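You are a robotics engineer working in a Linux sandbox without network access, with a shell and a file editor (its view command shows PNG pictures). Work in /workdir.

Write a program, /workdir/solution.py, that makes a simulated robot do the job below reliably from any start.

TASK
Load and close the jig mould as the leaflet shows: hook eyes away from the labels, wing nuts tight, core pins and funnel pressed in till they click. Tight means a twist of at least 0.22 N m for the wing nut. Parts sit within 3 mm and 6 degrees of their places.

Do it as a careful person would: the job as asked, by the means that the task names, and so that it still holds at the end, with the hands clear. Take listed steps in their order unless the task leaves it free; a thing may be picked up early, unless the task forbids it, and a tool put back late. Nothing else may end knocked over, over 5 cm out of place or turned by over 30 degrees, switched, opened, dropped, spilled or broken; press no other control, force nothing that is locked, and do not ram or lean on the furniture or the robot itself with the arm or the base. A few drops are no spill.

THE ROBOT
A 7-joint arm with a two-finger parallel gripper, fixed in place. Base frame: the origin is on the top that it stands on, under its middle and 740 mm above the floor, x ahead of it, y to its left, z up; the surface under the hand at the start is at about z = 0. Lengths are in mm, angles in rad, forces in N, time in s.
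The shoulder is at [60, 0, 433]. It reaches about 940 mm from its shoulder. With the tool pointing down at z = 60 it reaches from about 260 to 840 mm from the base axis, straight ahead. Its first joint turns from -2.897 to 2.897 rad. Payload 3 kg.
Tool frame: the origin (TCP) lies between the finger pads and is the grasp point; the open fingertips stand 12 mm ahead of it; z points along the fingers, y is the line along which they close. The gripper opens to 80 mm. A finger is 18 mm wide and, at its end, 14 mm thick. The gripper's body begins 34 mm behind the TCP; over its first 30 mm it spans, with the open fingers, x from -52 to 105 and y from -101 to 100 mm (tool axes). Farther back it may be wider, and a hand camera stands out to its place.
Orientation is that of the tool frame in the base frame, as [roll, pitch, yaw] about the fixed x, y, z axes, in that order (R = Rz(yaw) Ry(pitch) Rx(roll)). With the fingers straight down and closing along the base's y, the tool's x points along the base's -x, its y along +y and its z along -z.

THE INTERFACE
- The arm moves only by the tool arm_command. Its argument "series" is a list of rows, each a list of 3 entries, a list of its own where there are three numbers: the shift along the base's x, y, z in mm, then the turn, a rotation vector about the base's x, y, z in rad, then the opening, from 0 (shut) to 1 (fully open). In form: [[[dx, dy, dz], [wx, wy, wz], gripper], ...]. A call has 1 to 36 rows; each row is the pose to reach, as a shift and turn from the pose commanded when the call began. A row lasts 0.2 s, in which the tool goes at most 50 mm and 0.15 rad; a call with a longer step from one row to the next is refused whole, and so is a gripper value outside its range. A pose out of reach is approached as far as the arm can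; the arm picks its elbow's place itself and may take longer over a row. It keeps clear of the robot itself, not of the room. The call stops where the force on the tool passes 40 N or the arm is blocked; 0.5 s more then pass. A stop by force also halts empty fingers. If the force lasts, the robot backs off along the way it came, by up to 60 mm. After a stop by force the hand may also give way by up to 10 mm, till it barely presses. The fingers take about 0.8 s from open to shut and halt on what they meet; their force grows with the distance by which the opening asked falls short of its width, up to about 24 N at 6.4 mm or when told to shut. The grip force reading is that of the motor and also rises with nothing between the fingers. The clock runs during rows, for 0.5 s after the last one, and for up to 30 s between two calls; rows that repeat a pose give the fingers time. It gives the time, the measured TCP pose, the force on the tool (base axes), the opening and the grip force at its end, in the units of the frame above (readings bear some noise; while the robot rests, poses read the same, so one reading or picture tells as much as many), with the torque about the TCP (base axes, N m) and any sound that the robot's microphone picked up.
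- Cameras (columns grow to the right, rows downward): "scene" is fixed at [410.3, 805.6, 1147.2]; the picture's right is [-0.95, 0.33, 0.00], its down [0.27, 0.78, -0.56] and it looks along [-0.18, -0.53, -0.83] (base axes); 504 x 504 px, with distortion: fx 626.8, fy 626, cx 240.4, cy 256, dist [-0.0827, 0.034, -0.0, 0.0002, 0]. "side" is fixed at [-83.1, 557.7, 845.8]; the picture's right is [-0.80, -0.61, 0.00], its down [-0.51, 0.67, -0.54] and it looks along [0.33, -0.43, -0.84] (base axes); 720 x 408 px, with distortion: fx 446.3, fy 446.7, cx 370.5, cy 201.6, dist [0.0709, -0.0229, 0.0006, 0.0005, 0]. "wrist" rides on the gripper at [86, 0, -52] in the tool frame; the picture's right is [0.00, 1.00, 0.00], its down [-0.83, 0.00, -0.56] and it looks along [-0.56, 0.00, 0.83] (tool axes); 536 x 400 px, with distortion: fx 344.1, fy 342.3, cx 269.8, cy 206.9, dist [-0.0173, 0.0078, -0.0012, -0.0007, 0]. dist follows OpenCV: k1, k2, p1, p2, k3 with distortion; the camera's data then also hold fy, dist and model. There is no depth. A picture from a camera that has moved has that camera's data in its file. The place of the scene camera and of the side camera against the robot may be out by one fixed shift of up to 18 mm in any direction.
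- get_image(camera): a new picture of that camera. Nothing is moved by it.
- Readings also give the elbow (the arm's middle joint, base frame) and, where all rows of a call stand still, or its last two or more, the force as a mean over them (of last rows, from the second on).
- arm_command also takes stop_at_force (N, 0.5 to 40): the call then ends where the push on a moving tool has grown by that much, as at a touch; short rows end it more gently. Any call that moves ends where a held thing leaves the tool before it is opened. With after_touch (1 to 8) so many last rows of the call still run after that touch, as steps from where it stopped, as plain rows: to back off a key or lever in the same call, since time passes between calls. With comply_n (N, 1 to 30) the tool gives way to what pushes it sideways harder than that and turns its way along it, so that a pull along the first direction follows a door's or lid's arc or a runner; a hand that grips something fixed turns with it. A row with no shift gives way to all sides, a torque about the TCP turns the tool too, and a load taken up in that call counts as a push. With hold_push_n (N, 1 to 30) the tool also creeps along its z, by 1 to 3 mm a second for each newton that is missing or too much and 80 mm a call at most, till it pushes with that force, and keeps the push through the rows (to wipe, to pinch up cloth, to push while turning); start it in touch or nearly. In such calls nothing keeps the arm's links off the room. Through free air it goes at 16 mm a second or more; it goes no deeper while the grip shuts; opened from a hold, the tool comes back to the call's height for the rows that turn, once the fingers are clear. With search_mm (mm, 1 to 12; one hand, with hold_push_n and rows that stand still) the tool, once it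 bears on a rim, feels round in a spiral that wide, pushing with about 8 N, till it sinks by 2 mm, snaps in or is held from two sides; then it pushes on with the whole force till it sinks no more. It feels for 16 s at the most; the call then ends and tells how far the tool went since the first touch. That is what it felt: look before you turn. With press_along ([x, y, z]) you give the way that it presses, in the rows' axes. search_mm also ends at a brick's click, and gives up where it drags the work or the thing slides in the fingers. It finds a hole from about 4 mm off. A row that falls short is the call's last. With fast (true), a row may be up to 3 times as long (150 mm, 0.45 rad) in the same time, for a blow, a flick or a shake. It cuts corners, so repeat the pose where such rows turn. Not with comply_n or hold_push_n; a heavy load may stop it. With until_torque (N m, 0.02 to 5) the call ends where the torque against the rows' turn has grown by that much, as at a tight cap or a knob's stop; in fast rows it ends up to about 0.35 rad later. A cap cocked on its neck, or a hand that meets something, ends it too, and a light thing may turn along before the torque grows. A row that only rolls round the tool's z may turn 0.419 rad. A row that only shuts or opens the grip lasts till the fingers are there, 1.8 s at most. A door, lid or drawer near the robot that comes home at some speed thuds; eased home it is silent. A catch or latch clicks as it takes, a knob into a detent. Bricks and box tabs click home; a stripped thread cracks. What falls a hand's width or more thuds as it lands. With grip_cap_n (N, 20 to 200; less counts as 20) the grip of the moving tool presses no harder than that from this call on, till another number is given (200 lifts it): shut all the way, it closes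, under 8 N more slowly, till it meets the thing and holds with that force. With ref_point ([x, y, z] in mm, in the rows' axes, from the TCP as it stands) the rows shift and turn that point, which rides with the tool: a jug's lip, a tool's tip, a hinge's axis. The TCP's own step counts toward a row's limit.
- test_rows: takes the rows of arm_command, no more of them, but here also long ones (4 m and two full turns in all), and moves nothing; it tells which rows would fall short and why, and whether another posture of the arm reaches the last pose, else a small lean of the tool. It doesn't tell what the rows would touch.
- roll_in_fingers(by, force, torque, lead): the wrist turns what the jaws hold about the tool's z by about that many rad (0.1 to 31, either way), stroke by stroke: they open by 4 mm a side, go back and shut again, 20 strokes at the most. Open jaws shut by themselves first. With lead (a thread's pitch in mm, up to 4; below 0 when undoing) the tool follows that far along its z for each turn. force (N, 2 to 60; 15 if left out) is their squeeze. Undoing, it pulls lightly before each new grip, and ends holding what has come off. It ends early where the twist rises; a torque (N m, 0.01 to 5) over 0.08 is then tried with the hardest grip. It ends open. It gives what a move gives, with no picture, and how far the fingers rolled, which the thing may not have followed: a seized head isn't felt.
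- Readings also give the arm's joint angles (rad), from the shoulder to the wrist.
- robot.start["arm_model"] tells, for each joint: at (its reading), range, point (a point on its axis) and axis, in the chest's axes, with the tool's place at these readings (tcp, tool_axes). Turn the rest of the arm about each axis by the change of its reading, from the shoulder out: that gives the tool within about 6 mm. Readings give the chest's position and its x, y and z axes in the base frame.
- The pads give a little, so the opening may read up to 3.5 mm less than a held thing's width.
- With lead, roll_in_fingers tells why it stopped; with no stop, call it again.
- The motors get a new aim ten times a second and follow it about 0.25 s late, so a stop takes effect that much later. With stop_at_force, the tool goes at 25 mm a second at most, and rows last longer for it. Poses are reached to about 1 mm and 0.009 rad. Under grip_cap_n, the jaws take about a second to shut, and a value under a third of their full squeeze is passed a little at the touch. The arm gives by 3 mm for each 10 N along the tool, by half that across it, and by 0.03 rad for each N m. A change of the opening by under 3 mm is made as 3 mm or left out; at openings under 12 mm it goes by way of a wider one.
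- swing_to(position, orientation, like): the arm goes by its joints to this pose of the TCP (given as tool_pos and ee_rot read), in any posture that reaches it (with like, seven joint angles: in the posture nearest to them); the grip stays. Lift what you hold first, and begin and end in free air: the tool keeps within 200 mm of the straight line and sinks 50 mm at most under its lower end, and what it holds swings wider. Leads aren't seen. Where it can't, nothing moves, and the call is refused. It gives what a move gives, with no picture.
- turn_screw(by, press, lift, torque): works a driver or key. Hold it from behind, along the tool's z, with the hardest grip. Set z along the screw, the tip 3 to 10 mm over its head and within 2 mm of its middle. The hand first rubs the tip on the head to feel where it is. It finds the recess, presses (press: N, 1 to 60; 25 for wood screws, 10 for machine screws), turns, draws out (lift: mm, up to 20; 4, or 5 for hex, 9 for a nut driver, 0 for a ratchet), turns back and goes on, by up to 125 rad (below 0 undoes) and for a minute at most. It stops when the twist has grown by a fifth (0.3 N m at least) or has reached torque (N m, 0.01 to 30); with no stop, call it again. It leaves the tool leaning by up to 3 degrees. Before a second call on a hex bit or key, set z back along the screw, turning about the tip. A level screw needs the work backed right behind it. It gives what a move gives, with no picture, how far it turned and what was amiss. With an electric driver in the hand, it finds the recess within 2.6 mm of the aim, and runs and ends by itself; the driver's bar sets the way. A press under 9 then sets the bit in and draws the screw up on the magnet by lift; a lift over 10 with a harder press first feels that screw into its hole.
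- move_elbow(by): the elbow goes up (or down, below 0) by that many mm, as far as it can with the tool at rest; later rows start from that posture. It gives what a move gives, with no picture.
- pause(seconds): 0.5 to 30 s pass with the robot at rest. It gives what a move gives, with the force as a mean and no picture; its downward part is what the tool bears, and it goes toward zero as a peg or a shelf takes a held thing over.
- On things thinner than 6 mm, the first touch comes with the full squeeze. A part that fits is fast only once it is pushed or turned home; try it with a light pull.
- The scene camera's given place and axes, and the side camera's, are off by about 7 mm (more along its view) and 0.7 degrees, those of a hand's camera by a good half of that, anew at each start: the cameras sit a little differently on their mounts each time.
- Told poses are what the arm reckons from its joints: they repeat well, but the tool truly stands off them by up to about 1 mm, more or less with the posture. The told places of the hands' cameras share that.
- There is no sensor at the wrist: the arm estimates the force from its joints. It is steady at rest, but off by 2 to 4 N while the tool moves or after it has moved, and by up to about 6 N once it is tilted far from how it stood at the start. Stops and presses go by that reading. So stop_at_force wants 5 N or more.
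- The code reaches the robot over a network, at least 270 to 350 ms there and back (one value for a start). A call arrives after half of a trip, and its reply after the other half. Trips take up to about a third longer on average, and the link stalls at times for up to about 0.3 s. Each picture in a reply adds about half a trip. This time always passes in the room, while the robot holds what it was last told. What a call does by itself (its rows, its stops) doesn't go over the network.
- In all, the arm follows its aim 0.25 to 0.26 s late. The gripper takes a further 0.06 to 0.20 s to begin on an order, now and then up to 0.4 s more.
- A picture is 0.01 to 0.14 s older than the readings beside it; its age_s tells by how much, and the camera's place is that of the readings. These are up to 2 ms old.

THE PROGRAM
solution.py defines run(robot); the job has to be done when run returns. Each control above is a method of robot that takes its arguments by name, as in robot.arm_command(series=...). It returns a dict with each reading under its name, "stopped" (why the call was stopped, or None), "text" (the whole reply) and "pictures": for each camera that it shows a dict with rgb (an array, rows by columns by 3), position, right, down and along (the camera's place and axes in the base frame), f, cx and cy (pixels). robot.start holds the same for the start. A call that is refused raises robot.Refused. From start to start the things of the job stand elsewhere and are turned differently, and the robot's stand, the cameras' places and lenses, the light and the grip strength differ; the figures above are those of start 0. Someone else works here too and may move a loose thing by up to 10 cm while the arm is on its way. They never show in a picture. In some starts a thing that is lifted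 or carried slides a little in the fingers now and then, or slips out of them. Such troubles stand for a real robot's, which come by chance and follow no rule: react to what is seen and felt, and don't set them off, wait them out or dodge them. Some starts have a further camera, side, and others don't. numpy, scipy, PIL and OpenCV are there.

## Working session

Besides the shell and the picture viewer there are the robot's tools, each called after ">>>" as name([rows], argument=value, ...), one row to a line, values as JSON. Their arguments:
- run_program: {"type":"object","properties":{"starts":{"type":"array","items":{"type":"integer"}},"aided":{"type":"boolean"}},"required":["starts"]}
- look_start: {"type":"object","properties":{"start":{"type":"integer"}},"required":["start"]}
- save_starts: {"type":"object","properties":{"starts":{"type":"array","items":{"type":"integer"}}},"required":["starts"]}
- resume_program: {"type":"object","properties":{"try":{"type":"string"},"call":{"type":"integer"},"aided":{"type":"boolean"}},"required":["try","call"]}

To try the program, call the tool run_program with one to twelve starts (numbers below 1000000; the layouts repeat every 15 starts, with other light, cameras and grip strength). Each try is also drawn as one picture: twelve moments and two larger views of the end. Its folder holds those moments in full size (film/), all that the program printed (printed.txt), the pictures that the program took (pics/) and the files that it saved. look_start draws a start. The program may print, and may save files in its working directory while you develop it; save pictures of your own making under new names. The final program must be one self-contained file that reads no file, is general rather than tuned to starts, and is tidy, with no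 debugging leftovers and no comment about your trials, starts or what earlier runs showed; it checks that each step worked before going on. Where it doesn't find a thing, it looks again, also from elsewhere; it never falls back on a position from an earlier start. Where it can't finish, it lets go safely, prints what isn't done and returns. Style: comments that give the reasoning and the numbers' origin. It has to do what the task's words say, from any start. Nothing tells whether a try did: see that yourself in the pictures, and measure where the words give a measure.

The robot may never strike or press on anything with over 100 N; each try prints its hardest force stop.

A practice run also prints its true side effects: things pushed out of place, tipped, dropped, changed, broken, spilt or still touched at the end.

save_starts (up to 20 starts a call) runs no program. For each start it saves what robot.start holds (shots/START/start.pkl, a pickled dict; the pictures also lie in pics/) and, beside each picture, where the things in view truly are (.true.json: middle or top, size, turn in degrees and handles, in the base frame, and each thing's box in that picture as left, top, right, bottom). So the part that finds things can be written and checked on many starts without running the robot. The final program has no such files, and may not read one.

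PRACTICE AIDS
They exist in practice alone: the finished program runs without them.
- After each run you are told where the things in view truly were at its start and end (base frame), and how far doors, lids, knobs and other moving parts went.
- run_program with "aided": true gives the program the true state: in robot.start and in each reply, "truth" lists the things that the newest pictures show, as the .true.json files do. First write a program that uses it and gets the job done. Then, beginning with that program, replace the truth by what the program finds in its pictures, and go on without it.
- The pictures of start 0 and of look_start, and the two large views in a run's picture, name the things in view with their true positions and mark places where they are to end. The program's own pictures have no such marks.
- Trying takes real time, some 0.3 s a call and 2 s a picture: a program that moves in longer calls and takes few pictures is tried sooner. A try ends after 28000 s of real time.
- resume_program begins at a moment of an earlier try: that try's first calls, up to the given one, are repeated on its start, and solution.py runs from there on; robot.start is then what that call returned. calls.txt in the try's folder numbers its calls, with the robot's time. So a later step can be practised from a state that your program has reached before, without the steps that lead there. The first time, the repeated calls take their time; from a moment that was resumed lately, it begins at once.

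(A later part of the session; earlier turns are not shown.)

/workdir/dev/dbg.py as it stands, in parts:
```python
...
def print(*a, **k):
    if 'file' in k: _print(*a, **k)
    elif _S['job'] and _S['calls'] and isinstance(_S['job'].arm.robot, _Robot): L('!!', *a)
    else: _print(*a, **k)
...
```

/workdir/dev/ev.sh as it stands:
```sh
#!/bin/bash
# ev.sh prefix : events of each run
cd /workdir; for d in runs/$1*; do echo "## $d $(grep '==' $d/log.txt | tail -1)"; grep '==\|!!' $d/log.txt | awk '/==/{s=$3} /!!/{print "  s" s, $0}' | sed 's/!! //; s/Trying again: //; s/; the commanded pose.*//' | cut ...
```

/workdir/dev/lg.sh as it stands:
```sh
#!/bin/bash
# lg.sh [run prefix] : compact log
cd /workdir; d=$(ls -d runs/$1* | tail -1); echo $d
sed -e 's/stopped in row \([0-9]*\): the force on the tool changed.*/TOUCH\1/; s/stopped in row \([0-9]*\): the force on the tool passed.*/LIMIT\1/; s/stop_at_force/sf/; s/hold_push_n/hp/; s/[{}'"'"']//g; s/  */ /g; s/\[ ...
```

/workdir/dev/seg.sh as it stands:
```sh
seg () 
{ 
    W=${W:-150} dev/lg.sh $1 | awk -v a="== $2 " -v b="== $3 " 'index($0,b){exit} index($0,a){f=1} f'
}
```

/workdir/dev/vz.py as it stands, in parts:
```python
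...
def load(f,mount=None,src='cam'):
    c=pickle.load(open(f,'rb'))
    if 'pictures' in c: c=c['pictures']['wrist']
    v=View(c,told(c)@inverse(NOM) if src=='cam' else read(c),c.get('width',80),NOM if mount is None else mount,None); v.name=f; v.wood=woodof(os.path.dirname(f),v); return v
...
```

```bash
cd /workdir && sed -n 1,260p src/g_job.py
```

```text
# ----------------------------------------------------------------------------------------------
# The job
# ----------------------------------------------------------------------------------------------

# Heights of the parts' origins once they are seated.
INSERT_Z, HOOK_Z, DOWEL_Z, COVER_Z, TOP_Z, NUT_Z, FUNNEL_Z = 18, 33.6, 14, 36.2, 46.2, 54.2, 67.5
PITCH = 1.25  # of the M8 studs
TRIES = 8  # for each step
PARTS = {"cover": 1, **{tint + " insert": 1 for tint in INSERT_TINTS},
         "funnel": 1, "core pin": 4, "wing nut": 2, "washer": 2, "hook": 4, "dowel": 2}
# How far a part is still above its seat when it begins to enter its hole, or goes onto its stud.
ENTRY = {INSERT: 8, HOOK: 3.5, DOWEL: 12, COVER: 17, WASHER: 17, NUT: 11, PIN: 9, FUNNEL: 12}


class Job:
    def __init__(self, robot):
        self.arm = Arm(robot)
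        self.bench = Bench(robot, self.arm)
        self.hands = Hands(self.arm, self.bench)
        self.tints = None
        self.ways = {INSERT: (self.put_insert, self.settle_insert), HOOK: (self.put_hook, self.confirm),
                     DOWEL: (self.put_dowel, self.settle_dowel), COVER: (self.put_cover, self.settle_cover),
                     WASHER: (self.put_washer, self.confirm), NUT: (self.put_nut, None),
                     PIN: (self.put_snap, self.settle_snap), FUNNEL: (self.put_snap, self.settle_snap)}

    def survey(self):
        self.arm.grip(80)
        self.bench.survey({name: count - len(self.bench.seated(name)) for name, count in PARTS.items()})

    def read_labels(self):
        """The inserts' tints in the order of the pockets: each goes to the label of its hue."""
        bench = self.bench
        grey = np.array(TINTS["grey"][:2])
        hues = np.zeros((len(POCKETS), 2))
        for view in bench.views:
            for k, x in enumerate(POCKETS):
                colour = view.colour(apply(bench.mould.place, dots(x + np.arange(-15, 16, 3), LABEL_Y + np.array([-3.5, 3.5]), 26)))
                hues[k] += 0 if colour is None else chroma(colour) - bench.wood - grey
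        return max(itertools.permutations(INSERT_TINTS),
                   key=lambda order: np.sum(unit(hues) * unit([TINTS[tint][:2] - grey for tint in order])))

    def persist(self, method, *arguments):
        """Do a step. Where it goes wrong: put the load down, look round if something has moved, and begin it again."""
        trouble = None
        for _ in range(TRIES):
            try:
                if trouble:
                    print(f"Trying again: {trouble}.")
                    self.empty_hand()
                if isinstance(trouble, Lost):
                    self.survey()
                return method(*arguments)
            except (Trouble, self.arm.robot.Refused) as error:
                trouble = error
        raise Trouble(trouble)

    def empty_hand(self):
        arm, bench = self.arm, self.bench
        if bench.held:
            arm.grip(0)
            if self.hands.holds():
                self.hands.put_back()
            else:
                bench.lose(bench.held)
        arm.ease()
        if arm.width > arm.opening + 0.3:
            arm.grip(arm.width + 6)
        arm.rise(CARRY)

    def choose(self, name, seat):
        """A part for the seat and a grip on it, with the hand above it; no grip if it has fallen into the seat."""
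        bench, hands = self.bench, self.hands
        for _ in range(7):
            parts = bench.loose(name)
            if not parts:
                raise Lost(f"no {name} is in sight")
            parts = [part for part in parts if part.fallen][:1] or parts  # it may lie in the way
            first = parts[0]
            if first.astray:
                bench.find_again(first, seat)
                if self.lies_in(first, seat):
                    return first, None
            plan = hands.come_over(hands.plans(parts, seat))
            if plan:
                return plan
            if first.shape is HOOK and not first.fallen:
                hands.make_room(bench.loose("rack")[0], parts, seat)
            elif first.shape is INSERT and not first.fallen or not hands.rearrange(first, seat):
                if first.shape not in TOUCHES or first.shape.foot(first.place) > 2 or first.place[2, 2] < 0.95:
                    break
                hands.make_room(first, [first], seat)
        if first.fallen:
            bench.refute(first)
        raise NoWay(f"no way to the {name}")

    def lies_in(self, thing, seat):
        """Whether a part that was let fall has found its way in, so that a push will do. That is tried twice."""
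        off = inverse(self.bench.mould.place @ seat) @ thing.place
        thing.trials += 1
        return (thing.shape is not NUT and thing.trials < 3 and np.hypot(*off[:2, 3]) < 2.8 and off[2, 2] > 0.98
                and off[2, 3] < ENTRY[thing.shape] - 1.5 and (thing.shape in ANY_TURN or abs(yaw_of(off)) < 0.09))

    def install(self, name, seat):
        """Fetch a part, put it in, and settle and check it there."""
        thing, grip = self.choose(name, seat)
        put_in, settle_in = self.ways[thing.shape]
        if grip:
            self.hands.pick(thing, grip)
            self.arm.clicked, thing.trials = False, 0
        try:
            if grip:
                put_in(thing, seat)
            else:
                self.bench.seat(thing, seat)
                self.bench.travel_over(thing)
            if settle_in:
                settle_in(thing)
        except Trouble:
            if thing.seat is not None:
                self.bench.lose(thing)
            raise
        self.hands.mishaps.clear()

    def sink(self, thing, seat):
        """Lower the load till it bears. If that is on the rim, feel for the way in."""
        arm, hands = self.arm, self.hands
        arm.lower(arm.height - hands.above(seat) - 3, 1.3)
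        if hands.above(seat) > ENTRY[thing.shape] - 1.5:
            arm.press(14, 5, search_mm=3)

    def push_home(self, thing, spot, opening, force):
        """Press on a spot of a seated part with the fingertips, unless it stands on the rim. Gives how far it is proud."""
        arm, entry = self.arm, ENTRY[thing.shape]
        top = apply(thing.place, spot)
        arm.rise(top[2] + 12 + entry + 4)
        arm.grip(opening)
        over = self.hands.stand_over(top + (0, 0, 12 + entry + 4), entry + 4)
        arm.go(at_height(over, arm.height), over, step=15)
        arm.lower(top[2] + 12 - 3, step=1.3)
        if arm.height - 12 - top[2] < entry - 1.5:
            arm.bear_down(force, 7)
        proud = arm.height - 12 - top[2]
        arm.ease()
        arm.rise(arm.height + 25, step=12)
        return proud

    def inspect(self, thing):
        """Look at a part in the mould. Gives its pose in its seat's frame, or None if it is not there."""
        arm, bench = self.arm, self.bench
        arm.rise(thing.place[2, 3] + thing.shape.top + 45)
        arm.grip(70)
        view = bench.look(without=thing)
        bench.measure_mould(view)
        twist = 0.2 * bool(KINDS[thing.name].period)
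        fits = [view.locate(thing.shape, thing.place, reach, twist, [2, 2, 0.5, 0.01, 0.01, twist / 4]) for reach in (1, 5)]
        # A wire fits nearly as well one width aside, so a place further off has to fit better.
        place, support = max(fits, key=lambda fit: fit[1] - 0.025 * distance(fit[0], thing.place))
        return inverse(thing.place) @ place if support > 0.4 else None

    def confirm(self, thing):
        """The seats leave a part 2 mm of play at most; the camera's error adds about 1 mm."""
        off = self.inspect(thing)
        if off is None or np.linalg.norm(off[:3, 3]) > 3.1 or abs(yaw_of(off)) > 0.1:
            raise Trouble(f"the {thing.name} does not lie in its place")
        return off

    def put_insert(self, thing, seat):
        arm, bench = self.arm, self.bench
        self.hands.bring(seat, 13)
        self.sink(thing, seat)
        if self.hands.above(seat) > 6.5:
            raise Trouble("the insert does not go into its pocket")
        arm.press(12, 4)
        self.hands.check_hold(bench.look())
        along = thing.place[:3, 1]
        if abs(along[2]) > 0.04:  # one end has met the rim and tipped it between the pads: draw that end off
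            arm.press(8, 0, between(arm.place, [shifted(arm.place, *-2.5 * np.sign(along[2]) * along[:2])], 1))
        self.hands.let_go(seat, 3.2)  # no wider: the next insert is only 16 mm away

    def settle_insert(self, thing):
        """It sits so tightly that it may stick askew, so both its ends are pressed."""
        for allowed in (0.8, 1.5):
            if max(self.push_home(thing, (0, y, 18), 12, 28) for y in (24, -24)) < allowed:
                break
        else:
            raise Trouble("the insert does not go down")
        thing.seat = thing.seat @ pose(*self.confirm(thing)[:2, 3])

    def put_hook(self, thing, seat):
        # The fingertips land on the insert's rim, and the hook drops the last 4 mm into its recess.
        self.hands.bring(seat, 9)
        self.arm.lower(self.arm.height - 9)
        self.hands.let_go(seat, 11)

    def put_dowel(self, thing, seat):
        seat = self.hands.bring(seat, 16)
        self.sink(thing, seat)
        self.arm.bear_down(20, 8)
        if self.hands.above(seat) > 9:
            raise Trouble("the dowel does not go into its hole")
        self.hands.let_go(seat, 9)

    def settle_dowel(self, thing):
        if abs(self.push_home(thing, (0, 0, 40), 0, 30)) > 1.5:
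            raise Trouble("the dowel does not go down")

    def put_cover(self, thing, seat):
        self.hands.bring(seat, 31)
        self.arm.lower(self.arm.height - 34, force=7)
        self.arm.press(8, 8, comply_n=2)
        if self.hands.above(seat) > 15:
            raise Trouble("the cover does not go over the dowels")
        self.hands.let_go(seat, 16)

    def settle_cover(self, thing):
        if self.push_home(thing, (0, BOSS_Y, 31), 8, 20) > 1.8:
            raise Trouble("the cover does not go down")
        self.confirm(thing)

    def put_washer(self, thing, seat):
        seat = self.hands.bring(seat, 21)
        self.sink(thing, seat)
        if self.hands.above(seat) > 14:
            raise Trouble("the washer does not go onto its stud")
        self.hands.let_go(seat, 12)

    def put_nut(self, thing, seat):
        arm = self.arm
        seat = self.hands.bring(seat, 13)
        self.sink(thing, seat)
        arm.press(10, 4)
        low, _ = self.wrist_range()
        self.twist(max(low, -1.0), 0.1)
        # A nut on its thread cannot be lifted.
        if not arm.lower(arm.height + 7, force=7) or not self.hands.holds():
            raise Trouble("the wing nut does not take the thread")
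        self.bench.seat(thing, inverse(self.bench.mould.place) @ arm.place @ self.bench.in_hand)
        self.bench.held = None
        arm.grip(50)

    def put_snap(self, thing, seat):
        arm, hands, entry = self.arm, self.hands, ENTRY[thing.shape]
        seat = hands.bring(seat, entry + 4)
        arm.lower(arm.height - entry - 7)
        arm.press(20, 5, search_mm=4)
        arm.press(18, 4)
        if hands.above(seat) > (3 if arm.clicked else entry - 1.5):
            raise Trouble(f"the {thing.name} does not go into its hole")
        hands.let_go(seat, 12)

    def settle_snap(self, thing):
        """If it has not clicked in the fingers, or was let fall into its hole, the fingertips press it on."""
        for force in (28, 30):
            if not self.arm.clicked or thing.trials:
                proud = self.push_home(thing, (0, 0, thing.shape.top), 12 if thing.shape is FUNNEL else 0, force)
                if self.arm.clicked and abs(proud) < 3:
                    return
        if not self.arm.clicked or thing.trials:
            raise Trouble(f"the {thing.name} did not click home")
```

```bash
cd /workdir && sed -n 260,500p src/g_job.py; sed -n 140,170p src/b_shapes.py
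```

```text
    # --- screwing the wing nuts down

    def wrist_range(self):
        """How far the hand can turn on the spot, clockwise (below 0) and the other way."""
        arm, ends = self.arm, []
        obstacles = self.bench.obstacles()[len(STAND):]  # the robot itself is its controller's care
        for way in (-1, 1):
            angle = 0.0
            while abs(angle) < PI and gap(moved(spun(arm.place, angle + 0.1 * way), HAND), obstacles) > 8 \
                    and arm.chain.follow(arm.joints, [spun(arm.place, (angle + 0.1 * way) * k / 4) for k in (1, 2, 3, 4)])[1][0] < 0.8:
                angle += 0.1 * way
            good, bad = 0.0, angle + 0.1 * way
            while abs(bad - good) > 0.11:
                if arm.reaches([spun(arm.place, angle / 2), spun(arm.place, angle + 0.06 * way)]):
                    good = angle
                else:
                    bad = angle
                angle = (good + bad) / 2
            ends.append(good)
        return ends

    def twist(self, angle, step, **options):
        count = int(np.ceil(abs(angle) / step)) or 1
        return self.arm.command([spun(self.arm.place, angle * k / count) for k in range(1, count + 1)], **options)

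    def seat_nut(self, nut, z, yaw):
        mould = self.bench.mould.place
        nut.seat = pose(ENDS[int(nut.seat[0, 3] > 0)], STUD_Y, z - mould[2, 3], yaw - yaw_of(mould))
        nut.place = mould @ nut.seat

    def measure_nut(self, nut):
        """With the open hand round it: the nut's height over its washer; its pose is updated."""
        bench = self.bench
        view = bench.look(without=nut)
        bench.measure_mould(view)
        down = bench.mould.place @ pose(ENDS[int(nut.seat[0, 3] > 0)], STUD_Y, NUT_Z)
        guesses = []
        for yaw in np.arange(0, PI, 0.1):
            places = np.array([down @ pose(0, 0, z, yaw) for z in np.arange(-1.5, 10, 0.7)])
            edges = view.visible_edges(NUT, places[6])
            scores = view.agreement(edges, places, 1.5) * len(edges)
            guesses.append((scores.max(), places[scores.argmax()]))
        guesses = sorted(guesses, key=lambda guess: -guess[0])[:6]
        fits = [view.fit(NUT, guess, [0.3, 0.3, 2, 0, 0, 0.1]) for _, guess in guesses]
        place, support = max(fits, key=lambda fit: (fit[1] - 0.2) * len(view.visible_edges(NUT, fit[0])))
        if support > 0.3:  # otherwise it is where the last stroke has left it
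            self.seat_nut(nut, place[2, 3], yaw_of(place))
        return nut.seat[2, 3] - NUT_Z

    def go_to_nut(self, nut):
        """Stand round the nut with open fingers, at a height that holds its hub all the way down."""
        arm, bench = self.arm, self.bench
        if np.hypot(*(arm.place - nut.place)[:2, 3]) > 5:
            arm.rise(CARRY)
            arm.grip(50)
            for _, _, there in self.hands.seat_options(NUT, pose(*nut.seat[:2, 3], NUT_Z), hand(0, 0, 16, 0)):
                with contextlib.suppress(NoWay):
                    bench.travel(at_height(there, CARRY), [there])
                    break
            else:
                raise NoWay("no way to the wing nut")
            bench.measure_mould(bench.look())
        over = hand(*nut.place[:2, 3], arm.height, yaw_of(arm.place))
        arm.trim(over)
        if arm.lower(bench.mould.place[2, 3] + NUT_Z + 16, step=4, force=7):
            raise Trouble("the fingers touched something by the wing nut")

    def take_nut(self, nut, low, high, every):
        """Turn the open hand back, square to the wings, and shut it. Gives how far it can then turn on.

        The pads hold the hub `every` half turn and the wings' tips in between.
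        """
        arm = self.arm
        now = (low + high) / 2 + wrapped(yaw_of(arm.place) - (low + high) / 2)
        start = min(high, high + 0.3 - (high + 0.3 - yaw_of(nut.place)) % every)  # 0.3 rad off they still square it
        self.twist(start - now, 0.4)
        arm.trim(hand(*nut.place[:2, 3], self.bench.mould.place[2, 3] + NUT_Z + 16, yaw_of(arm.place)))
        if arm.grip(0) < 8:
            raise Trouble("the wing nut is not on its stud")
        return start - low

    def leave_nut(self, nut, first_yaw):
        """Open the hand after a stroke. Gives the twist that it bore: the reading's error stays while the arm rests."""
        arm = self.arm
        turned = (first_yaw - yaw_of(arm.place) + 0.3) % (2 * PI) - 0.3
        self.seat_nut(nut, nut.place[2, 3] - turned * PITCH / (2 * PI), yaw_of(arm.place) + PI / 2 * (arm.width > 26))
        twist = arm.reading["torque"][2]
        arm.grip(50)
        return twist - arm.reading["torque"][2]

    def screw(self, end, tight):
        """Screw the nut on that stud down, till it is tight or only till it is 1.2 mm over its washer."""
        nut = min(self.bench.seated("wing nut"), key=lambda nut: abs(nut.seat[0, 3] - end))
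        self.go_to_nut(nut)
        low, high = yaw_of(self.arm.place) + np.array(self.wrist_range())
        if high - low < 1.7:
            raise Trouble("no room to turn the wing nut")
        resisted = False
        for _ in range(20):
            over = self.measure_nut(nut)
            due = (over - (0.2 if tight else 1.2)) * 2 * PI / PITCH
            if due < 1.5 or (resisted and over < 2):
                break
            resisted = self.run_down(nut, due, low, high)
        else:
            raise Trouble("the wing nut does not go down")
        if tight:
            self.tighten(nut, low, high)

    def run_down(self, nut, due, low, high):
        """Turn the nut by that angle in up to four strokes. Tells whether it began to resist."""
        for _ in range(4):
            angle, first_yaw = min(self.take_nut(nut, low, high, PI / 2), due, 5), yaw_of(self.arm.place)
            resisted = self.twist(-angle, 0.3, until_torque=0.45)
            self.leave_nut(nut, first_yaw)
            due -= angle
            if due < 0.6 or resisted:
                break
        return resisted

    def tighten(self, nut, low, high):
        """Turn till the twist rises, then on in small steps: a stop takes the load off, so it is read between them.

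        The twist is read to about 0.08 N m, so 0.45 leaves a wide margin over the 0.22 that are asked.
        At over 1 N m the whole mould would turn on the table.
        """
        arm = self.arm
        for _ in range(12):
            room = self.take_nut(nut, low, high, PI if high - low > 4 else PI / 2)
            first_yaw, slack = yaw_of(arm.place), arm.reading["torque"][2]
            if self.twist(-min(room - 0.3, 3.5), 0.1, until_torque=0.4):
                while arm.reading["torque"][2] - slack < 0.7 and (first_yaw - yaw_of(arm.place) + 0.3) % (2 * PI) < room + 0.25:
                    if self.twist(-0.08, 0.08) or "out of reach" in arm.reading["text"]:
                        break
            borne = self.leave_nut(nut, first_yaw)
            if self.measure_nut(nut) < 1.5 and borne > 0.45:
                return
        raise Trouble("the wing nut does not get tight")

    # --- the steps

    def find_parts(self):
        self.survey()
        self.tints = self.read_labels()

    def load_insert(self, pocket):
        self.install(self.tints[pocket] + " insert", pose(POCKETS[pocket], 0, INSERT_Z))

    def load_hook(self, pocket):
        insert = self.bench.seated(self.tints[pocket] + " insert")[0]
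        self.install("hook", insert.seat @ pose(-0.3, -3, HOOK_Z - INSERT_Z))

    def check_hook(self, pocket):
        """A part that fell may have knocked a hook out, and the cover will hide that."""
        bench = self.bench
        hooks = [hook for hook in bench.seated("hook") if abs(hook.seat[0, 3] - POCKETS[pocket]) < 10]
        if hooks and any(thing.fallen for thing in bench.seated("hook") + bench.seated("dowel")):
            bench.travel_over(hooks[0])
            try:
                self.confirm(hooks[0])
            except Trouble:
                bench.lose(hooks.pop())
        if not hooks:
            self.load_hook(pocket)

    def put_rack_back(self):
        for rack in self.bench.loose("rack"):
            for _ in range(3):
                if distance(rack.place, rack.home) > 20:
                    self.hands.slide(rack, (rack.home - rack.place)[:2, 3])
            if distance(rack.place, rack.home) > 40:
                raise Trouble("the rack does not go back to its place")

    def draw_mould_out(self):
        """The hand can turn right round a stud only from about 230 mm off the arm's axis. The cover has left room behind."""
        bench, mould = self.bench, self.bench.mould
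        others = np.vstack([bench.obstacles(mould, *bench.seated()), bench.strangers])
        least, place = min(4, gap(moved(mould.place, BASE.boxes), others) - 0.5), mould.place
        while min(to_polar(place @ pose(x, STUD_Y))[0] for x in ENDS) < 233 and distance(place, mould.place) < 100:
            if gap(moved(place @ pose(y=5), BASE.boxes), others) < least:
                break
            place = place @ pose(y=5)
        self.hands.draw_mould(place[:2, 3], 7)

    def put_mould_back(self):
        self.hands.draw_mould(self.bench.mould.home[:2, 3], 30)

    def steps(self):
        """The job in the leaflet's order, as (name, method, arguments)."""
        install = self.install
        return [("finding the parts", self.find_parts),
                *[(f"insert {k + 1}", self.load_insert, k) for k in range(4)],
                *[(f"hook {k + 1}", self.load_hook, k) for k in range(4)],
                ("putting the hooks' rack back", self.put_rack_back),
                *[(f"dowel {k + 1}", install, "dowel", pose(x, DOWEL_Y, DOWEL_Z)) for k, x in enumerate(ENDS)],
                *[(f"checking hook {k + 1}", self.check_hook, k) for k in range(4)],
                ("the cover", install, "cover", pose(z=COVER_Z)),
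                ("drawing the mould out", self.draw_mould_out),
                *[(f"washer {k + 1}", install, "washer", pose(x, STUD_Y, TOP_Z)) for k, x in enumerate(ENDS)],
                ("wing nut 1", install, "wing nut", pose(ENDS[0], STUD_Y, NUT_Z)),
                # The studs stand outside the inserts that carry the cover, so one tight nut alone would tip it.
                ("running wing nut 1 down", self.screw, ENDS[0], False),
                ("wing nut 2", install, "wing nut", pose(ENDS[1], STUD_Y, NUT_Z)),
                ("tightening wing nut 2", self.screw, ENDS[1], True),
                ("tightening wing nut 1", self.screw, ENDS[0], True),
                ("checking wing nut 2", self.screw, ENDS[1], True),
                ("putting the mould back", self.put_mould_back),
                *[(f"core pin {k + 1}", install, "core pin", pose(x + PIN_X, PIN_Y, TOP_Z)) for k, x in enumerate(POCKETS)],
                ("the funnel", install, "funnel", pose(0, BOSS_Y, FUNNEL_Z)),
                ("clearing the hand", self.bench.climb)]

    def give_up(self):
        """Leave nothing in the hand: if the load cannot go back, it is set down where it is."""
        arm = self.arm
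        try:
            self.empty_hand()
            self.bench.climb()
        except (Trouble, arm.robot.Refused):
            if self.hands.holds():
                arm.lower(12)
                arm.grip(arm.width + 10)
                arm.command(between(arm.place, [shifted(arm.place, z=50)], 15))


def run(robot):
    job, undone = Job(robot), []
    steps = job.steps()
    for number, (name, method, *arguments) in enumerate(steps):
        try:
            job.persist(method, *arguments)
        except Trouble as trouble:
            print(f"Gave up on {name}: {trouble}.")
            if method in (job.put_rack_back, job.draw_mould_out, job.put_mould_back):  # the rest may go without these
                undone.append(name)
                continue
            undone += [step[0] for step in steps[number:]]
            job.give_up()
            break
    print(f"Not done: {', '.join(undone)}." if undone else "The mould is loaded and closed.")
    edges, blocks = [], []
    for side in (-1, 1):
        y = side * opening / 2
        edges += [line((8.75, y + side * out, 7), (8.75, y + side * out, -6), 1.3) for out in (9.4, 14.25)]
        edges.append(line((8.75, y + side * 2, 9.3), (8.75, y + side * 9, 9.3), 0.7))
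        blocks += [(-9, 9, *sorted((y, y + side * 14.5)), -8, 10),
                   (-10.5, 10.5, *sorted((y + side * 4, y + side * 27)), -34, -6)]
    return Shape(edges, blocks)


class Kind:
    """A sort of thing, and how to know it by its colours.

    It waits at `height`, looks the same after a turn of `period` (0 if it is round) and is sought on
    a lattice of `step`. `rings` and `patches` are (tint, points); the rings lie round one upright, so
    they can be checked before the thing's turn is known.
    """

    def __init__(self, name, shape, height, period, step, rings, patches=()):
        self.name, self.shape, self.height, self.period, self.step = name, shape, height, period, step
        self.rings, self.patches, self.pivot = list(rings), list(patches), rings[0][1].mean(0) * (1, 1, 0)
        self.radius = np.linalg.norm(shape.contours(np.array([0, 0, 1e3]))[:, :2] - self.pivot[:2], axis=1).max()


INSERT_TINTS = ("red", "blue", "yellow", "green")
KINDS = {kind.name: kind for kind in [
    Kind("mould base", BASE, 0, 2 * PI, 7, [("grey", ring(4, 26))],
         [("grey", dots((-122, 122), (-44, 0, 44), 26)), ("grey", dots((-72, -24, 24, 72), (44,), 26)),
          ("not grey", dots([x + aside for x in POCKETS for aside in (-13, 13)], (LABEL_Y,), 26)),
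          ("grey", dots((-48, 0, 48), (LABEL_Y,), 26))]),
    Kind("cover", COVER, 0, 2 * PI, 4, [("dark", ring(11, 31, y=BOSS_Y)), ("grey", ring(11, 31, y=BOSS_Y)),
```

```bash
cd /workdir && ls runs | tail -12; for s in 135 137 140; do W=170 dev/ev.sh 049_start$s | head -70; done
```

```text
048_start125
048_start126
048_start127
048_start128
049_start135
049_start137
049_start139
049_start140
049_start141
049_start142
049_start143
049_start145
## runs/049_start135 [2400] == end t 4221.5 cpu 908 wall 4912
  s1 [54] INJECTED red insert f 0.85 [245. 138.] lean 0.0
  s1 [54] injected.
  s3 [237] INJECTED yellow insert f 1.0 [230.  19.] lean 0.0
  s3 [237] injected.
  s8 [516] INJECTED hook f 1.0 [268.  -2.] lean -0.35
  s8 [516] injected.
  s8 [549] the fingers did not close on the hook.
  s8 [580] the fingers did not close on the hook.
  s8 [609] DROP hook at [324.3, 90.7, 113.2] t 1067.9 
  s8 [609] the arm stopped in row 6: the held thing left the tool.
  s8 [653] FAILED Trouble(Trouble('the hook does not lie in its place')) 
  s10 [688] INJECTED dowel f 0 [ 352. -192.] lean 0.0
  s10 [688] injected.
  s10 [745] DROP dowel at [73.5, 412.7, 114.9] t 1322.9 
  s10 [752] the dowel is no longer in the fingers as it was.
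  s10 [844] the dowel was not found again.
  s10 [987] no way to the dowel.
  s10 [1075] FAILED Trouble(NoWay('no way to the dowel')) 
  s11 [1155] no way to the dowel.
  s11 [1246] no way to the dowel.
  s11 [1346] the fingers did not close on the dowel.
  s11 [1441] no way to the dowel.
  s11 [1546] FAILED Trouble(NoWay('no way to the dowel')) 
  s16 [1583] INJECTED cover f 0.85 [201.  74.] lean -0.0
  s16 [1583] injected.
  s16 [1635] the cover does not go down.
  s16 [1659] the cover does not go down.
  s16 [1680] the cover does not go down.
  s27 [2071] INJECTED core pin lift [ 306. -225.]
  s27 [2071] injected.
  s29 [2158] INJECTED core pin lift [ 315. -321.]
  s29 [2158] injected.
  s29 [2219] DROP core pin at [340.0, 263.0, 116.9] t 3900.9 heard: thud
  s29 [2219] the arm stopped in row 8: the held thing left the tool.
  s31 [2354] INJECTED funnel lift [ 368. -292.]
  s31 [2354] injected.
  s32 [2400] The mould is loaded and closed.
## runs/049_start137 [2034] == end t 3560.9 cpu 642 wall 4802
  s2 [148] INJECTED blue insert lift [510.  33.]
  s2 [148] injected.
  s4 [292] INJECTED green insert lift [289.  79.]
  s4 [292] injected.
  s6 [419] INJECTED hook lift [ 184. -254.]
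  s6 [419] injected.
  s6 [446] the fingers touched something on their way to the hook.
  s11 [608] INJECTED dowel f 0.5 [ 265. -235.] lean 0.0
  s11 [608] injected.
  s16 [867] the cover does not go over the dowels.
  s18 [957] INJECTED washer f 0.85 [404.   6.] lean -0.0
  s18 [957] injected.
  s22 [1140] INJECTED wing nut lift [594. 105.]
  s22 [1140] injected.
  s22 [1181] the wing nut does not take the thread.
  s22 [1232] the wing nut does not take the thread.
  s22 [1286] the wing nut does not take the thread.
  s22 [1337] FAILED Trouble(Trouble('the wing nut does not take the thread')) 
  s27 [1447] INJECTED core pin lift [ 214. -359.]
  s27 [1447] injected.
  s29 [1581] INJECTED core pin f 0 [ 256. -257.] lean 0.6
  s29 [1581] injected.
  s29 [1704] the core pin did not click home.
  s29 [1754] the core pin did not click home.
  s29 [1860] the core pin did not click home.
  s32 [2034] The mould is loaded and closed.
## runs/049_start140 [2005] == end t 3821.9 cpu 1026 wall 5024
  s1 [72] INJECTED red insert f 0.5 [214. 205.] lean -0.0
  s1 [72] injected.
  s3 [248] INJECTED yellow insert f 0.5 [303. 112.] lean 0.6
  s3 [248] injected.
  s6 [442] INJECTED hook f 1.0 [265. 150.] lean -0.35
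  s6 [442] injected.
  s6 [551] the fingers did not close on the hook.
  s6 [649] the fingers did not close on the hook.
  s6 [746] the fingers did not close on the hook.
  s6 [863] FAILED Trouble(Trouble(Lost('the fingers did not close on the hook'))) 
  s8 [977] the hook is not where it was.
  s10 [1090] INJECTED dowel f 1.0 [292. 199.] lean 0.6
  s10 [1090] injected.
  s13 [1231] no room can be made round the rack.
  s13 [1231] no room can be made round the rack.
  s13 [1231] no room can be made round the rack.
  s13 [1231] no room can be made round the rack.
  s13 [1231] FAILED Trouble(NoWay('no room can be made round the rack')) 
  s19 [1363] INJECTED washer f 0.25 [260. 222.] lean -0.35
  s19 [1363] injected.
  s22 [1566] INJECTED wing nut lift [321. 435.]
  s22 [1566] injected.
  s27 [1765] INJECTED core pin f 0.25 [385. -17.] lean -0.0
  s27 [1765] injected.
  s29 [1899] INJECTED core pin f 0.85 [ 376. -166.] lean 0.6
  s29 [1899] injected.
  s32 [2005] The mould is loaded and closed.
```

```bash
cd /workdir && . dev/seg.sh; seg 049_start137 10 18 | grep -v "swing\|seen" | head -150
```

```text
[548] == 10 dowel 1 t 930.0 cpu 203 wall 1070 
[555] v83 measure dowel True err [1.1 -0.8 -0.] 0.0
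[557] v84 measure dowel True err [1.3 -1. -0.] 0.0
[559] cmd sf: 7 z 52.5 F [1.0, -0.2, 0.6] T 0.1 w 29.8 
[560] cmd sf: 6 z 43.4 F [0.4, -0.5, 3.1] T 0.09 w 29.8 
[561] closed dowel w 10.9 of 11.2
[563] picked dowel [0. 0. 37. 180. 0. 112.5] w 10.9 q [-1.15 0.42 0.04 2.56 -0.07 0.16 0.13]
[568] v85 held 0.68 [0.1 -0. -1.1 -0.4 0.2 -0.] err [2.2 -1.5 0.3] 0.0
[568] v85 mould 0.83 [291.64 -55.97 0.24] -135.0
[571] v86 held 0.71 [0.1 -0. -1.2 -0.5 0.6 -0.] err [2.3 -1.1 -0.1] 0.0
[571] v86 mould 0.81 [291.73 -56.32 0.36] -135.09
[574] cmd sf: 6 z 50.2 F [0.3, 0.8, 2.8] T -0.07 w 10.9 TOUCH15
[575] cmd hp: 14.0 z 50.2 F [-1.1, 3.8, 13.3] T -0.07 w 10.9 
[576] cmd hp: 20.0 z 50.1 F [-1.9, 0.3, 20.1] T -0.07 w 10.9 
[576] let go at -0.1
[584] cmd sf: 6 z 67.2 F [0.8, 1.5, 1.8] T 0.03 w 0.0 TOUCH14
[585] cmd hp: 12.0 z 67.1 F [0.0, 2.5, 10.1] T 0.04 w 0.0 
[586] cmd hp: 18.0 z 67.0 F [-0.7, 1.6, 18.8] T 0.02 w 0.0 
[587] cmd hp: 24.0 z 67.0 F [-1.6, 3.6, 25.1] T 0.0 w 0.0 
[588] cmd hp: 30.0 z 67.0 F [-2.3, 3.7, 28.1] T 0.01 w 0.0 
[590] pushed 0.6 False
[590] == 11 dowel 2 t 1000.0 cpu 207 wall 1140 
[596] v87 measure dowel True err [0.3 -0.7 -0.] 0.0
[598] v88 measure dowel True err [0.5 -1.2 -0.] 0.0
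[600] cmd sf: 7 z 52.6 F [-0.4, -0.5, 2.9] T 0.22 w 30.1 
[601] cmd sf: 6 z 43.6 F [0.7, 0.8, 1.6] T 0.19 w 30.1 
[602] closed dowel w 10.9 of 11.2
[604] picked dowel [0. 0. 37. 180. 0. 112.5] w 10.9 q [-1.06 0.39 0.04 2.63 -0.08 0.13 0.24]
[608] !! INJECTED dowel f 0.5 [265. -235.] lean 0.0
[608] !! Trying again: injected.
[609] v88 seek dowel [264.09 -235.28 98.79]
[628] v91 refound dowel [305.8 -277.2 5.9 -135.4 90. 0.] err [1.5 -0.2 -0.1] 0.0 cpu 217
[634] v92 measure dowel True err [1. -0.6 -0.1] 0.0
[636] v93 measure dowel True err [-0.1 -1.3 -0.1] 0.0
[638] cmd sf: 7 z 20.9 F [-1.4, 0.5, 1.7] T 0.23 w 46.4 
[639] cmd sf: 6 z 14.4 F [-0.2, 1.4, 1.5] T 0.14 w 46.4 
[640] closed dowel w 39.0 of 38.700000000000045
[642] picked dowel [-7.6 -0. 20.7 -90. 0. -90.] w 39.0 q [-0.68 0.33 -0.04 2.78 0.61 0.03 1.11]
[642] set aside 0
[642] set down [456.1 334.5 5.9 48.9 90. 0.]
[649] cmd sf: 6 z 14.3 F [-1.8, -1.1, 4.6] T 0.17 w 39.0 
[651] v93 seek dowel [469.29 319.46 5.95]
[662] v96 refound dowel [486.3 308.5 5.9 -140.4 90. 0.] err [1.9 2.3 -0.1] 0.0 cpu 235
[668] v97 measure dowel True err [0.8 2.9 -0.1] 0.0
[670] v98 measure dowel True err [2.7 -0.5 -0.1] 0.0
[672] cmd sf: 7 z 22.6 F [0.1, -1.0, 1.3] T 0.11 w 30.4 
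[673] cmd sf: 6 z 16.2 F [1.9, -0.5, 3.5] T 0.02 w 30.4 
[674] closed dowel w 10.6 of 11.2
[676] picked dowel [-9.9 0. 34.8 180. -69.9 0.] w 10.6 q [1.44 0.68 -0.62 2.3 0.08 0.29 1.59]
[681] v99 held 0.88 [-0.2 -0. -0.3 0.1 0.2 0.1] err [0.7 -1.3 -2.5] 0.0
[681] v99 mould 0.92 [291.3 -56.96 -0.17] -135.25
[684] v100 held 0.91 [-0.2 0. -0.5 0.1 0.5 0.2] err [0.5 -1.6 -2.2] 0.0
[684] v100 mould 0.88 [291.12 -56.93 -0.56] -135.02
[686] cmd sf: 6 z 46.5 F [-1.9, -2.8, 7.0] T 0.27 w 10.6 
[687] cmd hp: 14.0 z 46.5 F [-1.8, -2.8, 11.8] T 0.28 w 10.6 
[688] cmd hp: 20.0 z 46.5 F [-2.3, -2.4, 20.5] T 0.28 w 10.6 
[688] let go at -1.7
[696] cmd sf: 6 z 66.8 F [0.3, 0.8, 4.3] T 0.0 w 0.0 TOUCH13
[697] cmd hp: 12.0 z 66.7 F [2.4, 0.0, 9.2] T 0.05 w 0.0 
[698] cmd hp: 18.0 z 66.7 F [2.8, 1.6, 18.1] T 0.01 w 0.0 
[699] cmd hp: 24.0 z 66.7 F [2.7, 2.2, 25.3] T 0.0 w 0.0 
[700] cmd hp: 30.0 z 66.7 F [2.7, 2.3, 28.3] T 0.01 w 0.0 
[702] pushed 1.3 False
[702] == 12 checking hook 1 t 1204.8 cpu 238 wall 1356 
[712] v101 mould 0.84 [291.04 -57.79 0.3] -135.11
[712] v101 inspect [-0.9 3.2 0.1 0.1 -0.1 1.1] err [-1.4 -0.4 -1.] -0.1
[712] v101 seek hook [341.03 -5.84 35.]
[792] v122 refound hook [342.9 -6.7 34.3 0. 0. -133.4] err [1.9 -2.7 -0.6] 1.6 cpu 394
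[801] v123 measure hook True err [-1. 0.8 -0.6] 1.3
[803] v124 measure hook True err [-0.3 1. -0.6] -0.8
[805] cmd sf: 7 z 54.0 F [-0.1, 1.1, 1.0] T -0.02 w 16.3 
[806] cmd sf: 6 z 47.0 F [1.4, 1.3, 1.9] T -0.12 w 16.3 TOUCH9
[807] closed hook w 0.6 of 1.2
[809] picked hook [-9. 7.7 11.7 180. -17.2 90.] w 0.6 q [0.12 0.3 -0.2 2.73 -2.26 0.18 -0.17]
[813] v125 held 0.71 [-1.5 -0.1 1.4 -0.1 0.4 0.1] err [-1.4 1.5 -2.] 0.3
[813] v125 mould 0.87 [289.16 -55.36 0.2] -135.0
[816] v126 held 0.71 [-1.6 -0.1 1.4 -0. 0.3 0.1] err [-1.6 1. -1.8] 0.3
[816] v126 mould 0.82 [288.99 -55.54 0.68] -135.06
[819] cmd sf: 6 z 47.3 F [0.2, -0.6, 1.6] T 0.13 w 0.6 
[819] let go at -0.6
[824] v127 mould 0.87 [288.85 -55.65 0.74] -134.96
[824] v127 inspect [0.7 0.6 -0.2 0.1 0.1 -0.3] err [-1.7 0.8 0.4] 0.0
[824] == 13 checking hook 2 t 1505.8 cpu 397 wall 1875 
[829] v128 mould 0.88 [289.35 -54.92 0.76] -135.06
[829] v128 inspect [0.3 1.3 0.2 -0.3 0.1 -0.5] err [-2.2 1.6 0.5] 0.9
[829] == 14 checking hook 3 t 1510.8 cpu 397 wall 1879 
[833] v129 mould 0.88 [289.79 -54.54 0.76] -135.02
[833] v129 inspect [0.3 0.4 -0.1 0. 0. 0.7] err [-1.4 2. 0.5] -0.0
[833] == 15 checking hook 4 t 1514.3 cpu 398 wall 1881 
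[837] v130 mould 0.88 [290.16 -54.03 0.79] -135.11
[837] v130 inspect [0.8 -0.8 -0.2 0.3 -0.1 1.2] err [1. 1.6 0.5] -1.1
[837] == 16 the cover t 1517.7 cpu 398 wall 1884 
[843] v131 measure cover True err [1.2 0.6 -0.2] -0.2
[845] v132 measure cover True err [1.6 -0.4 -0.2] -0.4
[847] cmd sf: 7 z 33.3 F [-0.9, 0.2, 2.2] T 0.1 w 56.3 
[848] cmd sf: 6 z 25.7 F [1.2, 0.5, 1.8] T 0.15 w 56.3 
[849] closed cover w 32.0 of 31.7
[851] picked cover [0. -10. 25. -180. 0. -90.] w 32.0 q [-0.62 0.34 0.08 2.75 -0.56 0.06 0.67]
[860] v133 held 0.65 [0.6 0. -1.2 0.1 0.6 -0.3] err [-1.9 -1.2 1.] 0.0
[860] v133 mould 0.48 [292.05 -54.89 0.73] -135.18
[863] v134 held 0.69 [0.7 -0.2 -1.2 0.1 0.5 -0.4] err [-1.1 -1.6 1.6] -0.2
[863] v134 mould 0.47 [292.45 -55.12 0.91] -135.09
[866] cmd sf: 7 z 89.7 F [1.0, 0.2, -4.0] T 0.09 w 32.0 TOUCH4
[867] cmd hp: 8, comply_n: 2 z 88.2 F [0.7, -3.1, 1.8] T 0.04 w 32.0 
[867] !! Trying again: the cover does not go over the dowels.
[868] put back
[871] v135 held 0.63 [1.1 -0.1 -3.5 -0.1 1.5 -0.] err [-1.4 -1.2 3.5] -0.2
[871] set down [400.6 -150.4 0. 0. 0. -127.4]
[877] cmd sf: 6 z 25.0 F [0.8, 0.0, -4.0] T -0.02 w 32.0 TOUCH15
[880] v136 measure cover True err [0.7 -2.6 -0.2] 0.1
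[887] v137 measure cover True err [2. -1. -0.2] -0.1
[889] v138 measure cover True err [1.3 -0.6 -0.2] -0.2
[891] cmd sf: 7 z 32.3 F [0.8, 1.4, 1.3] T 0.1 w 56.0 
[892] cmd sf: 6 z 25.0 F [-0.2, 1.6, 0.0] T 0.17 w 56.0 
[893] closed cover w 32.0 of 31.7
[895] picked cover [0. -10. 25. 180. 0. 90.] w 32.0 q [-0.5 0.34 0.03 2.77 -0.29 0.04 -2.68]
[903] v139 held 0.55 [-1. 0. 0.2 -0.1 -0.3 -0.2] err [-0.8 1.6 -0.1] -0.1
[903] v139 mould 0.79 [290.7 -54.46 0.49] -135.04
[906] v140 held 0.51 [-0.8 -0.1 -0.1 -0.1 -0.1 -0.3] err [-1.2 1.8 -0.7] -0.0
[906] v140 mould 0.75 [290.41 -54.55 0.45] -135.04
[908] cmd sf: 7 z 75.1 F [-0.5, 0.1, -2.2] T 0.13 w 32.0 TOUCH15
[909] cmd hp: 8, comply_n: 2 z 70.5 F [0.4, 0.3, -3.6] T 0.04 w 32.0 
[909] let go at 8.9
[916] cmd sf: 6 z 81.2 F [-0.1, 1.1, 0.7] T 0.04 w 8.0 TOUCH18
[917] cmd hp: 14.0 z 81.2 F [-0.3, 0.1, 17.6] T 0.06 w 8.0 
[918] cmd hp: 20.0 z 81.2 F [-0.5, -0.1, 21.0] T 0.06 w 8.0 
[920] pushed 1.5 False
[923] v141 mould 0.3 [290.41 -54.55 0.45] -135.04
[923] v141 mould 0.3 [290.97 -54.15 0.45] -134.98
[923] v141 inspect [-0.7 0.2 0.1 -0. 0.1 -0.] err [-0.6 0.4 0.4] -0.0
[923] == 17 drawing the mould out t 1648.3 cpu 407 wall 2027 
[923] draw to [329.27 -93.47]
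[929] v142 mould 0.86 [289.68 -53.75 0.38] -135.12
[932] cmd sf: 7 z 71.2 F [1.0, 1.3, 1.5] T 0.33 w 55.7 
[933] cmd sf: 6 z 63.0 F [1.7, -0.1, 1.7] T 0.2 w 55.7 
[934] closed cover w 31.7 of 31.7
[935] cmd z 63.5 F [-10.0, 13.4, 9.5] T 0.07 w 32.0 
[939] v143 mould 0.61 [326.56 -90.78 0.89] -135.02
```

```bash
cd /workdir && . dev/seg.sh; for s in 135 137 140 141 142 143 145; do echo $s $(seg 049_start$s 16 17 | grep pushed | awk '{print $3}'); done; cat dev/vz.py | head -40; python - <<'P'
import pickle
for n in (130,140,141,142,150):
    d=pickle.load(open(f'/workdir/runs/049_start137/v{n:03d}.pkl','rb'))
    print(n,d['call'],[(t['name'][-6:],t['centre'],t.get('yaw'),t.get('tilt')) for t in d['truth'] if any(k in t['name'] for k in ('hook','cover','dowel','insert','base'))])
P
```

```text
135 2.2 2.3 2.1 1.3
137 1.5
140 0.7
141 0.7
142 0.7
143 2.2 1.8 1.6
145 0.8
import os,sys,pickle,glob,time; sys.path.insert(0,'/workdir')
import solution as S
from solution import *
np.set_printoptions(precision=2,suppress=True,linewidth=180)
NOM=np.eye(4); NOM[:3,:3]=np.array([[0,1,0],[-.827,0,-.5622],[-.5622,0,.827]]).T; NOM[:3,3]=[86.2,0,-51.9]
def told(c):
    T=np.eye(4); u,_,v=np.linalg.svd(np.array([c['right'],c['down'],c['along']]).T); T[:3,:3]=u@v; T[:3,3]=c['position']; return T
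def read(c):
    T=pose(*c['tool_pos']); T[:3,:3]=Rotation.from_euler('xyz',c['ee_rot']).as_matrix(); return T
_W={}
def woodof(d,v):
    if d not in _W:
        F=sorted(glob.glob(d+'/t?.pkl')) or sorted(glob.glob('/workdir/runs/005_start0/[wni]*.pkl'))
        _W[d]=np.median(np.concatenate([chroma(np.log(pickle.load(open(f,'rb'))['rgb'][::4,::4]+14.)).reshape(-1,2) for f in F]),0)
    return _W[d]
def load(f,mount=None,src='cam'):
    c=pickle.load(open(f,'rb'))
    if 'pictures' in c: c=c['pictures']['wrist']
    v=View(c,told(c)@inverse(NOM) if src=='cam' else read(c),c.get('width',80),NOM if mount is None else mount,None); v.name=f; v.wood=woodof(os.path.dirname(f),v); return v
def truths(d):
    T={}
    for f in glob.glob(d+'/*.pkl'):
        for t in pickle.load(open(f,'rb')).get('truth') or []: T[(t['name'],tuple(t['centre'][:2]))]=t
    return list(T.values())
def tpose(t,z=None): return pose(*t['centre'][:2],t['foot_top_z'][0] if z is None else z,np.radians(t['yaw']))
def P6(T): return np.r_[T[:3,3],np.degrees(Rotation.from_matrix(T[:3,:3]).as_euler('xyz'))]
def draw(v,items,k=3,crop=True,pad=14,text=None):
    im=cv2.resize(v.picture['rgb'][:,:,::-1],None,fx=k,fy=k,interpolation=cv2.INTER_CUBIC); im=(255*(im/255.)**0.7).astype(np.uint8); U=[]
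    for shape,place in items:
        e=v.visible_edges(shape,place,next((t for t in v.things if t.place is place),None)); uv=v.pixels(apply(place,e[:,:3])); U.append(uv)
        for a,b in uv: cv2.circle(im,(int((a+.5)*k),int((b+.5)*k)),1,(0,255,0),-1)
    U=np.vstack(U) if U else []
    if crop and len(U):
        lo=np.clip(U.min(0)-pad,0,[535,399])*k; hi=np.clip(U.max(0)+pad,0,[535,399])*k; im=im[int(lo[1]):int(hi[1])+1,int(lo[0]):int(hi[0])+1].copy()
    if text: cv2.putText(im,text,(2,12),0,.42,(0,255,255))
    return im
def tile(ims,out='/workdir/view/m1.png',W=1900):
    rows=[];cur=[];w=0
    for im in ims:
        im=im[:,:W]
130 837 [('d base', [290.0, -56.0, 32.0], -135.0, 0), ('insert', [341.0, -5.0, 27.0], -135.0, 0), ('g hook', [339.0, -3.0, 35.0], -135.0, 0), ('insert', [308.0, -39.0, 27.0], -135.0, 0), ('g hook', [307.0, -37.0, 35.0], -136.0, 0), ('insert', [273.0, -73.0, 27.0], -135.0, 0), ('g hook', [236.0, -104.0, 35.0], -134.0, 0), ('insert', [239.0, -106.0, 27.0], -135.0, 0), ('g hook', [272.0, -71.0, 35.0], -135.0, 0), ('el pin', [228.0, -152.0, 34.0], -15.0, 0), ('el pin', [387.0, 7.0, 34.0], -100.0, 0), (' cover', [399.0, -150.0, 16.0], -127.0, 0)]
140 906 [('d base', [290.0, -56.0, 32.0], -135.0, 0), ('insert', [341.0, -5.0, 27.0], -135.0, 0), ('g hook', [339.0, -3.0, 35.0], -135.0, 0), ('insert', [308.0, -39.0, 27.0], -135.0, 0), ('g hook', [307.0, -37.0, 35.0], -136.0, 0), ('insert', [273.0, -73.0, 27.0], -135.0, 0), ('g hook', [236.0, -104.0, 35.0], -134.0, 0), ('insert', [239.0, -106.0, 27.0], -135.0, 0), ('g hook', [272.0, -71.0, 35.0], -135.0, 0), ('el pin', [228.0, -152.0, 34.0], -15.0, 0), ('el pin', [387.0, 7.0, 34.0], -100.0, 0), (' cover', [293.0, -57.0, 85.0], -135.0, 1)]
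141 923 [('d base', [290.0, -56.0, 32.0], -135.0, 0), ('insert', [341.0, -5.0, 27.0], -135.0, 0), ('g hook', [339.0, -3.0, 35.0], -135.0, 0), ('insert', [308.0, -39.0, 27.0], -135.0, 0), ('g hook', [307.0, -37.0, 35.0], -136.0, 0), ('insert', [273.0, -73.0, 27.0], -135.0, 0), ('g hook', [235.0, -104.0, 35.0], -136.0, 0), ('insert', [239.0, -106.0, 27.0], -135.0, 0), ('g hook', [272.0, -71.0, 35.0], -135.0, 0), ('el pin', [228.0, -152.0, 34.0], -15.0, 0), ('el pin', [387.0, 7.0, 34.0], -100.0, 0), (' cover', [291.0, -55.0, 52.0], -135.0, 0)]
142 929 [('d base', [290.0, -56.0, 32.0], -135.0, 0), ('insert', [341.0, -5.0, 27.0], -135.0, 0), ('g hook', [339.0, -3.0, 35.0], -135.0, 0), ('insert', [308.0, -39.0, 27.0], -135.0, 0), ('g hook', [307.0, -37.0, 35.0], -136.0, 0), ('insert', [273.0, -73.0, 27.0], -135.0, 0), ('g hook', [235.0, -104.0, 35.0], -136.0, 0), ('insert', [239.0, -106.0, 27.0], -135.0, 0), ('g hook', [272.0, -71.0, 35.0], -135.0, 0), ('el pin', [228.0, -152.0, 34.0], -15.0, 0), ('el pin', [387.0, 7.0, 34.0], -100.0, 0), (' cover', [291.0, -55.0, 52.0], -135.0, 0)]
150 974 [('d base', [327.0, -92.0, 32.0], -135.0, 0), ('insert', [377.0, -41.0, 27.0], -135.0, 0), ('g hook', [374.0, -39.0, 35.0], -134.0, 0), ('insert', [344.0, -75.0, 27.0], -135.0, 0), ('g hook', [341.0, -72.0, 35.0], -135.0, 0), ('insert', [310.0, -109.0, 27.0], -134.0, 0), ('g hook', [272.0, -140.0, 35.0], -136.0, 0), ('insert', [276.0, -143.0, 27.0], -135.0, 0), ('g hook', [307.0, -106.0, 35.0], -134.0, 0), ('el pin', [264.0, -189.0, 34.0], -11.0, 2), ('el pin', [424.0, -29.0, 34.0], -101.0, 2), (' cover', [327.0, -93.0, 52.0], -135.0, 0)]
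```

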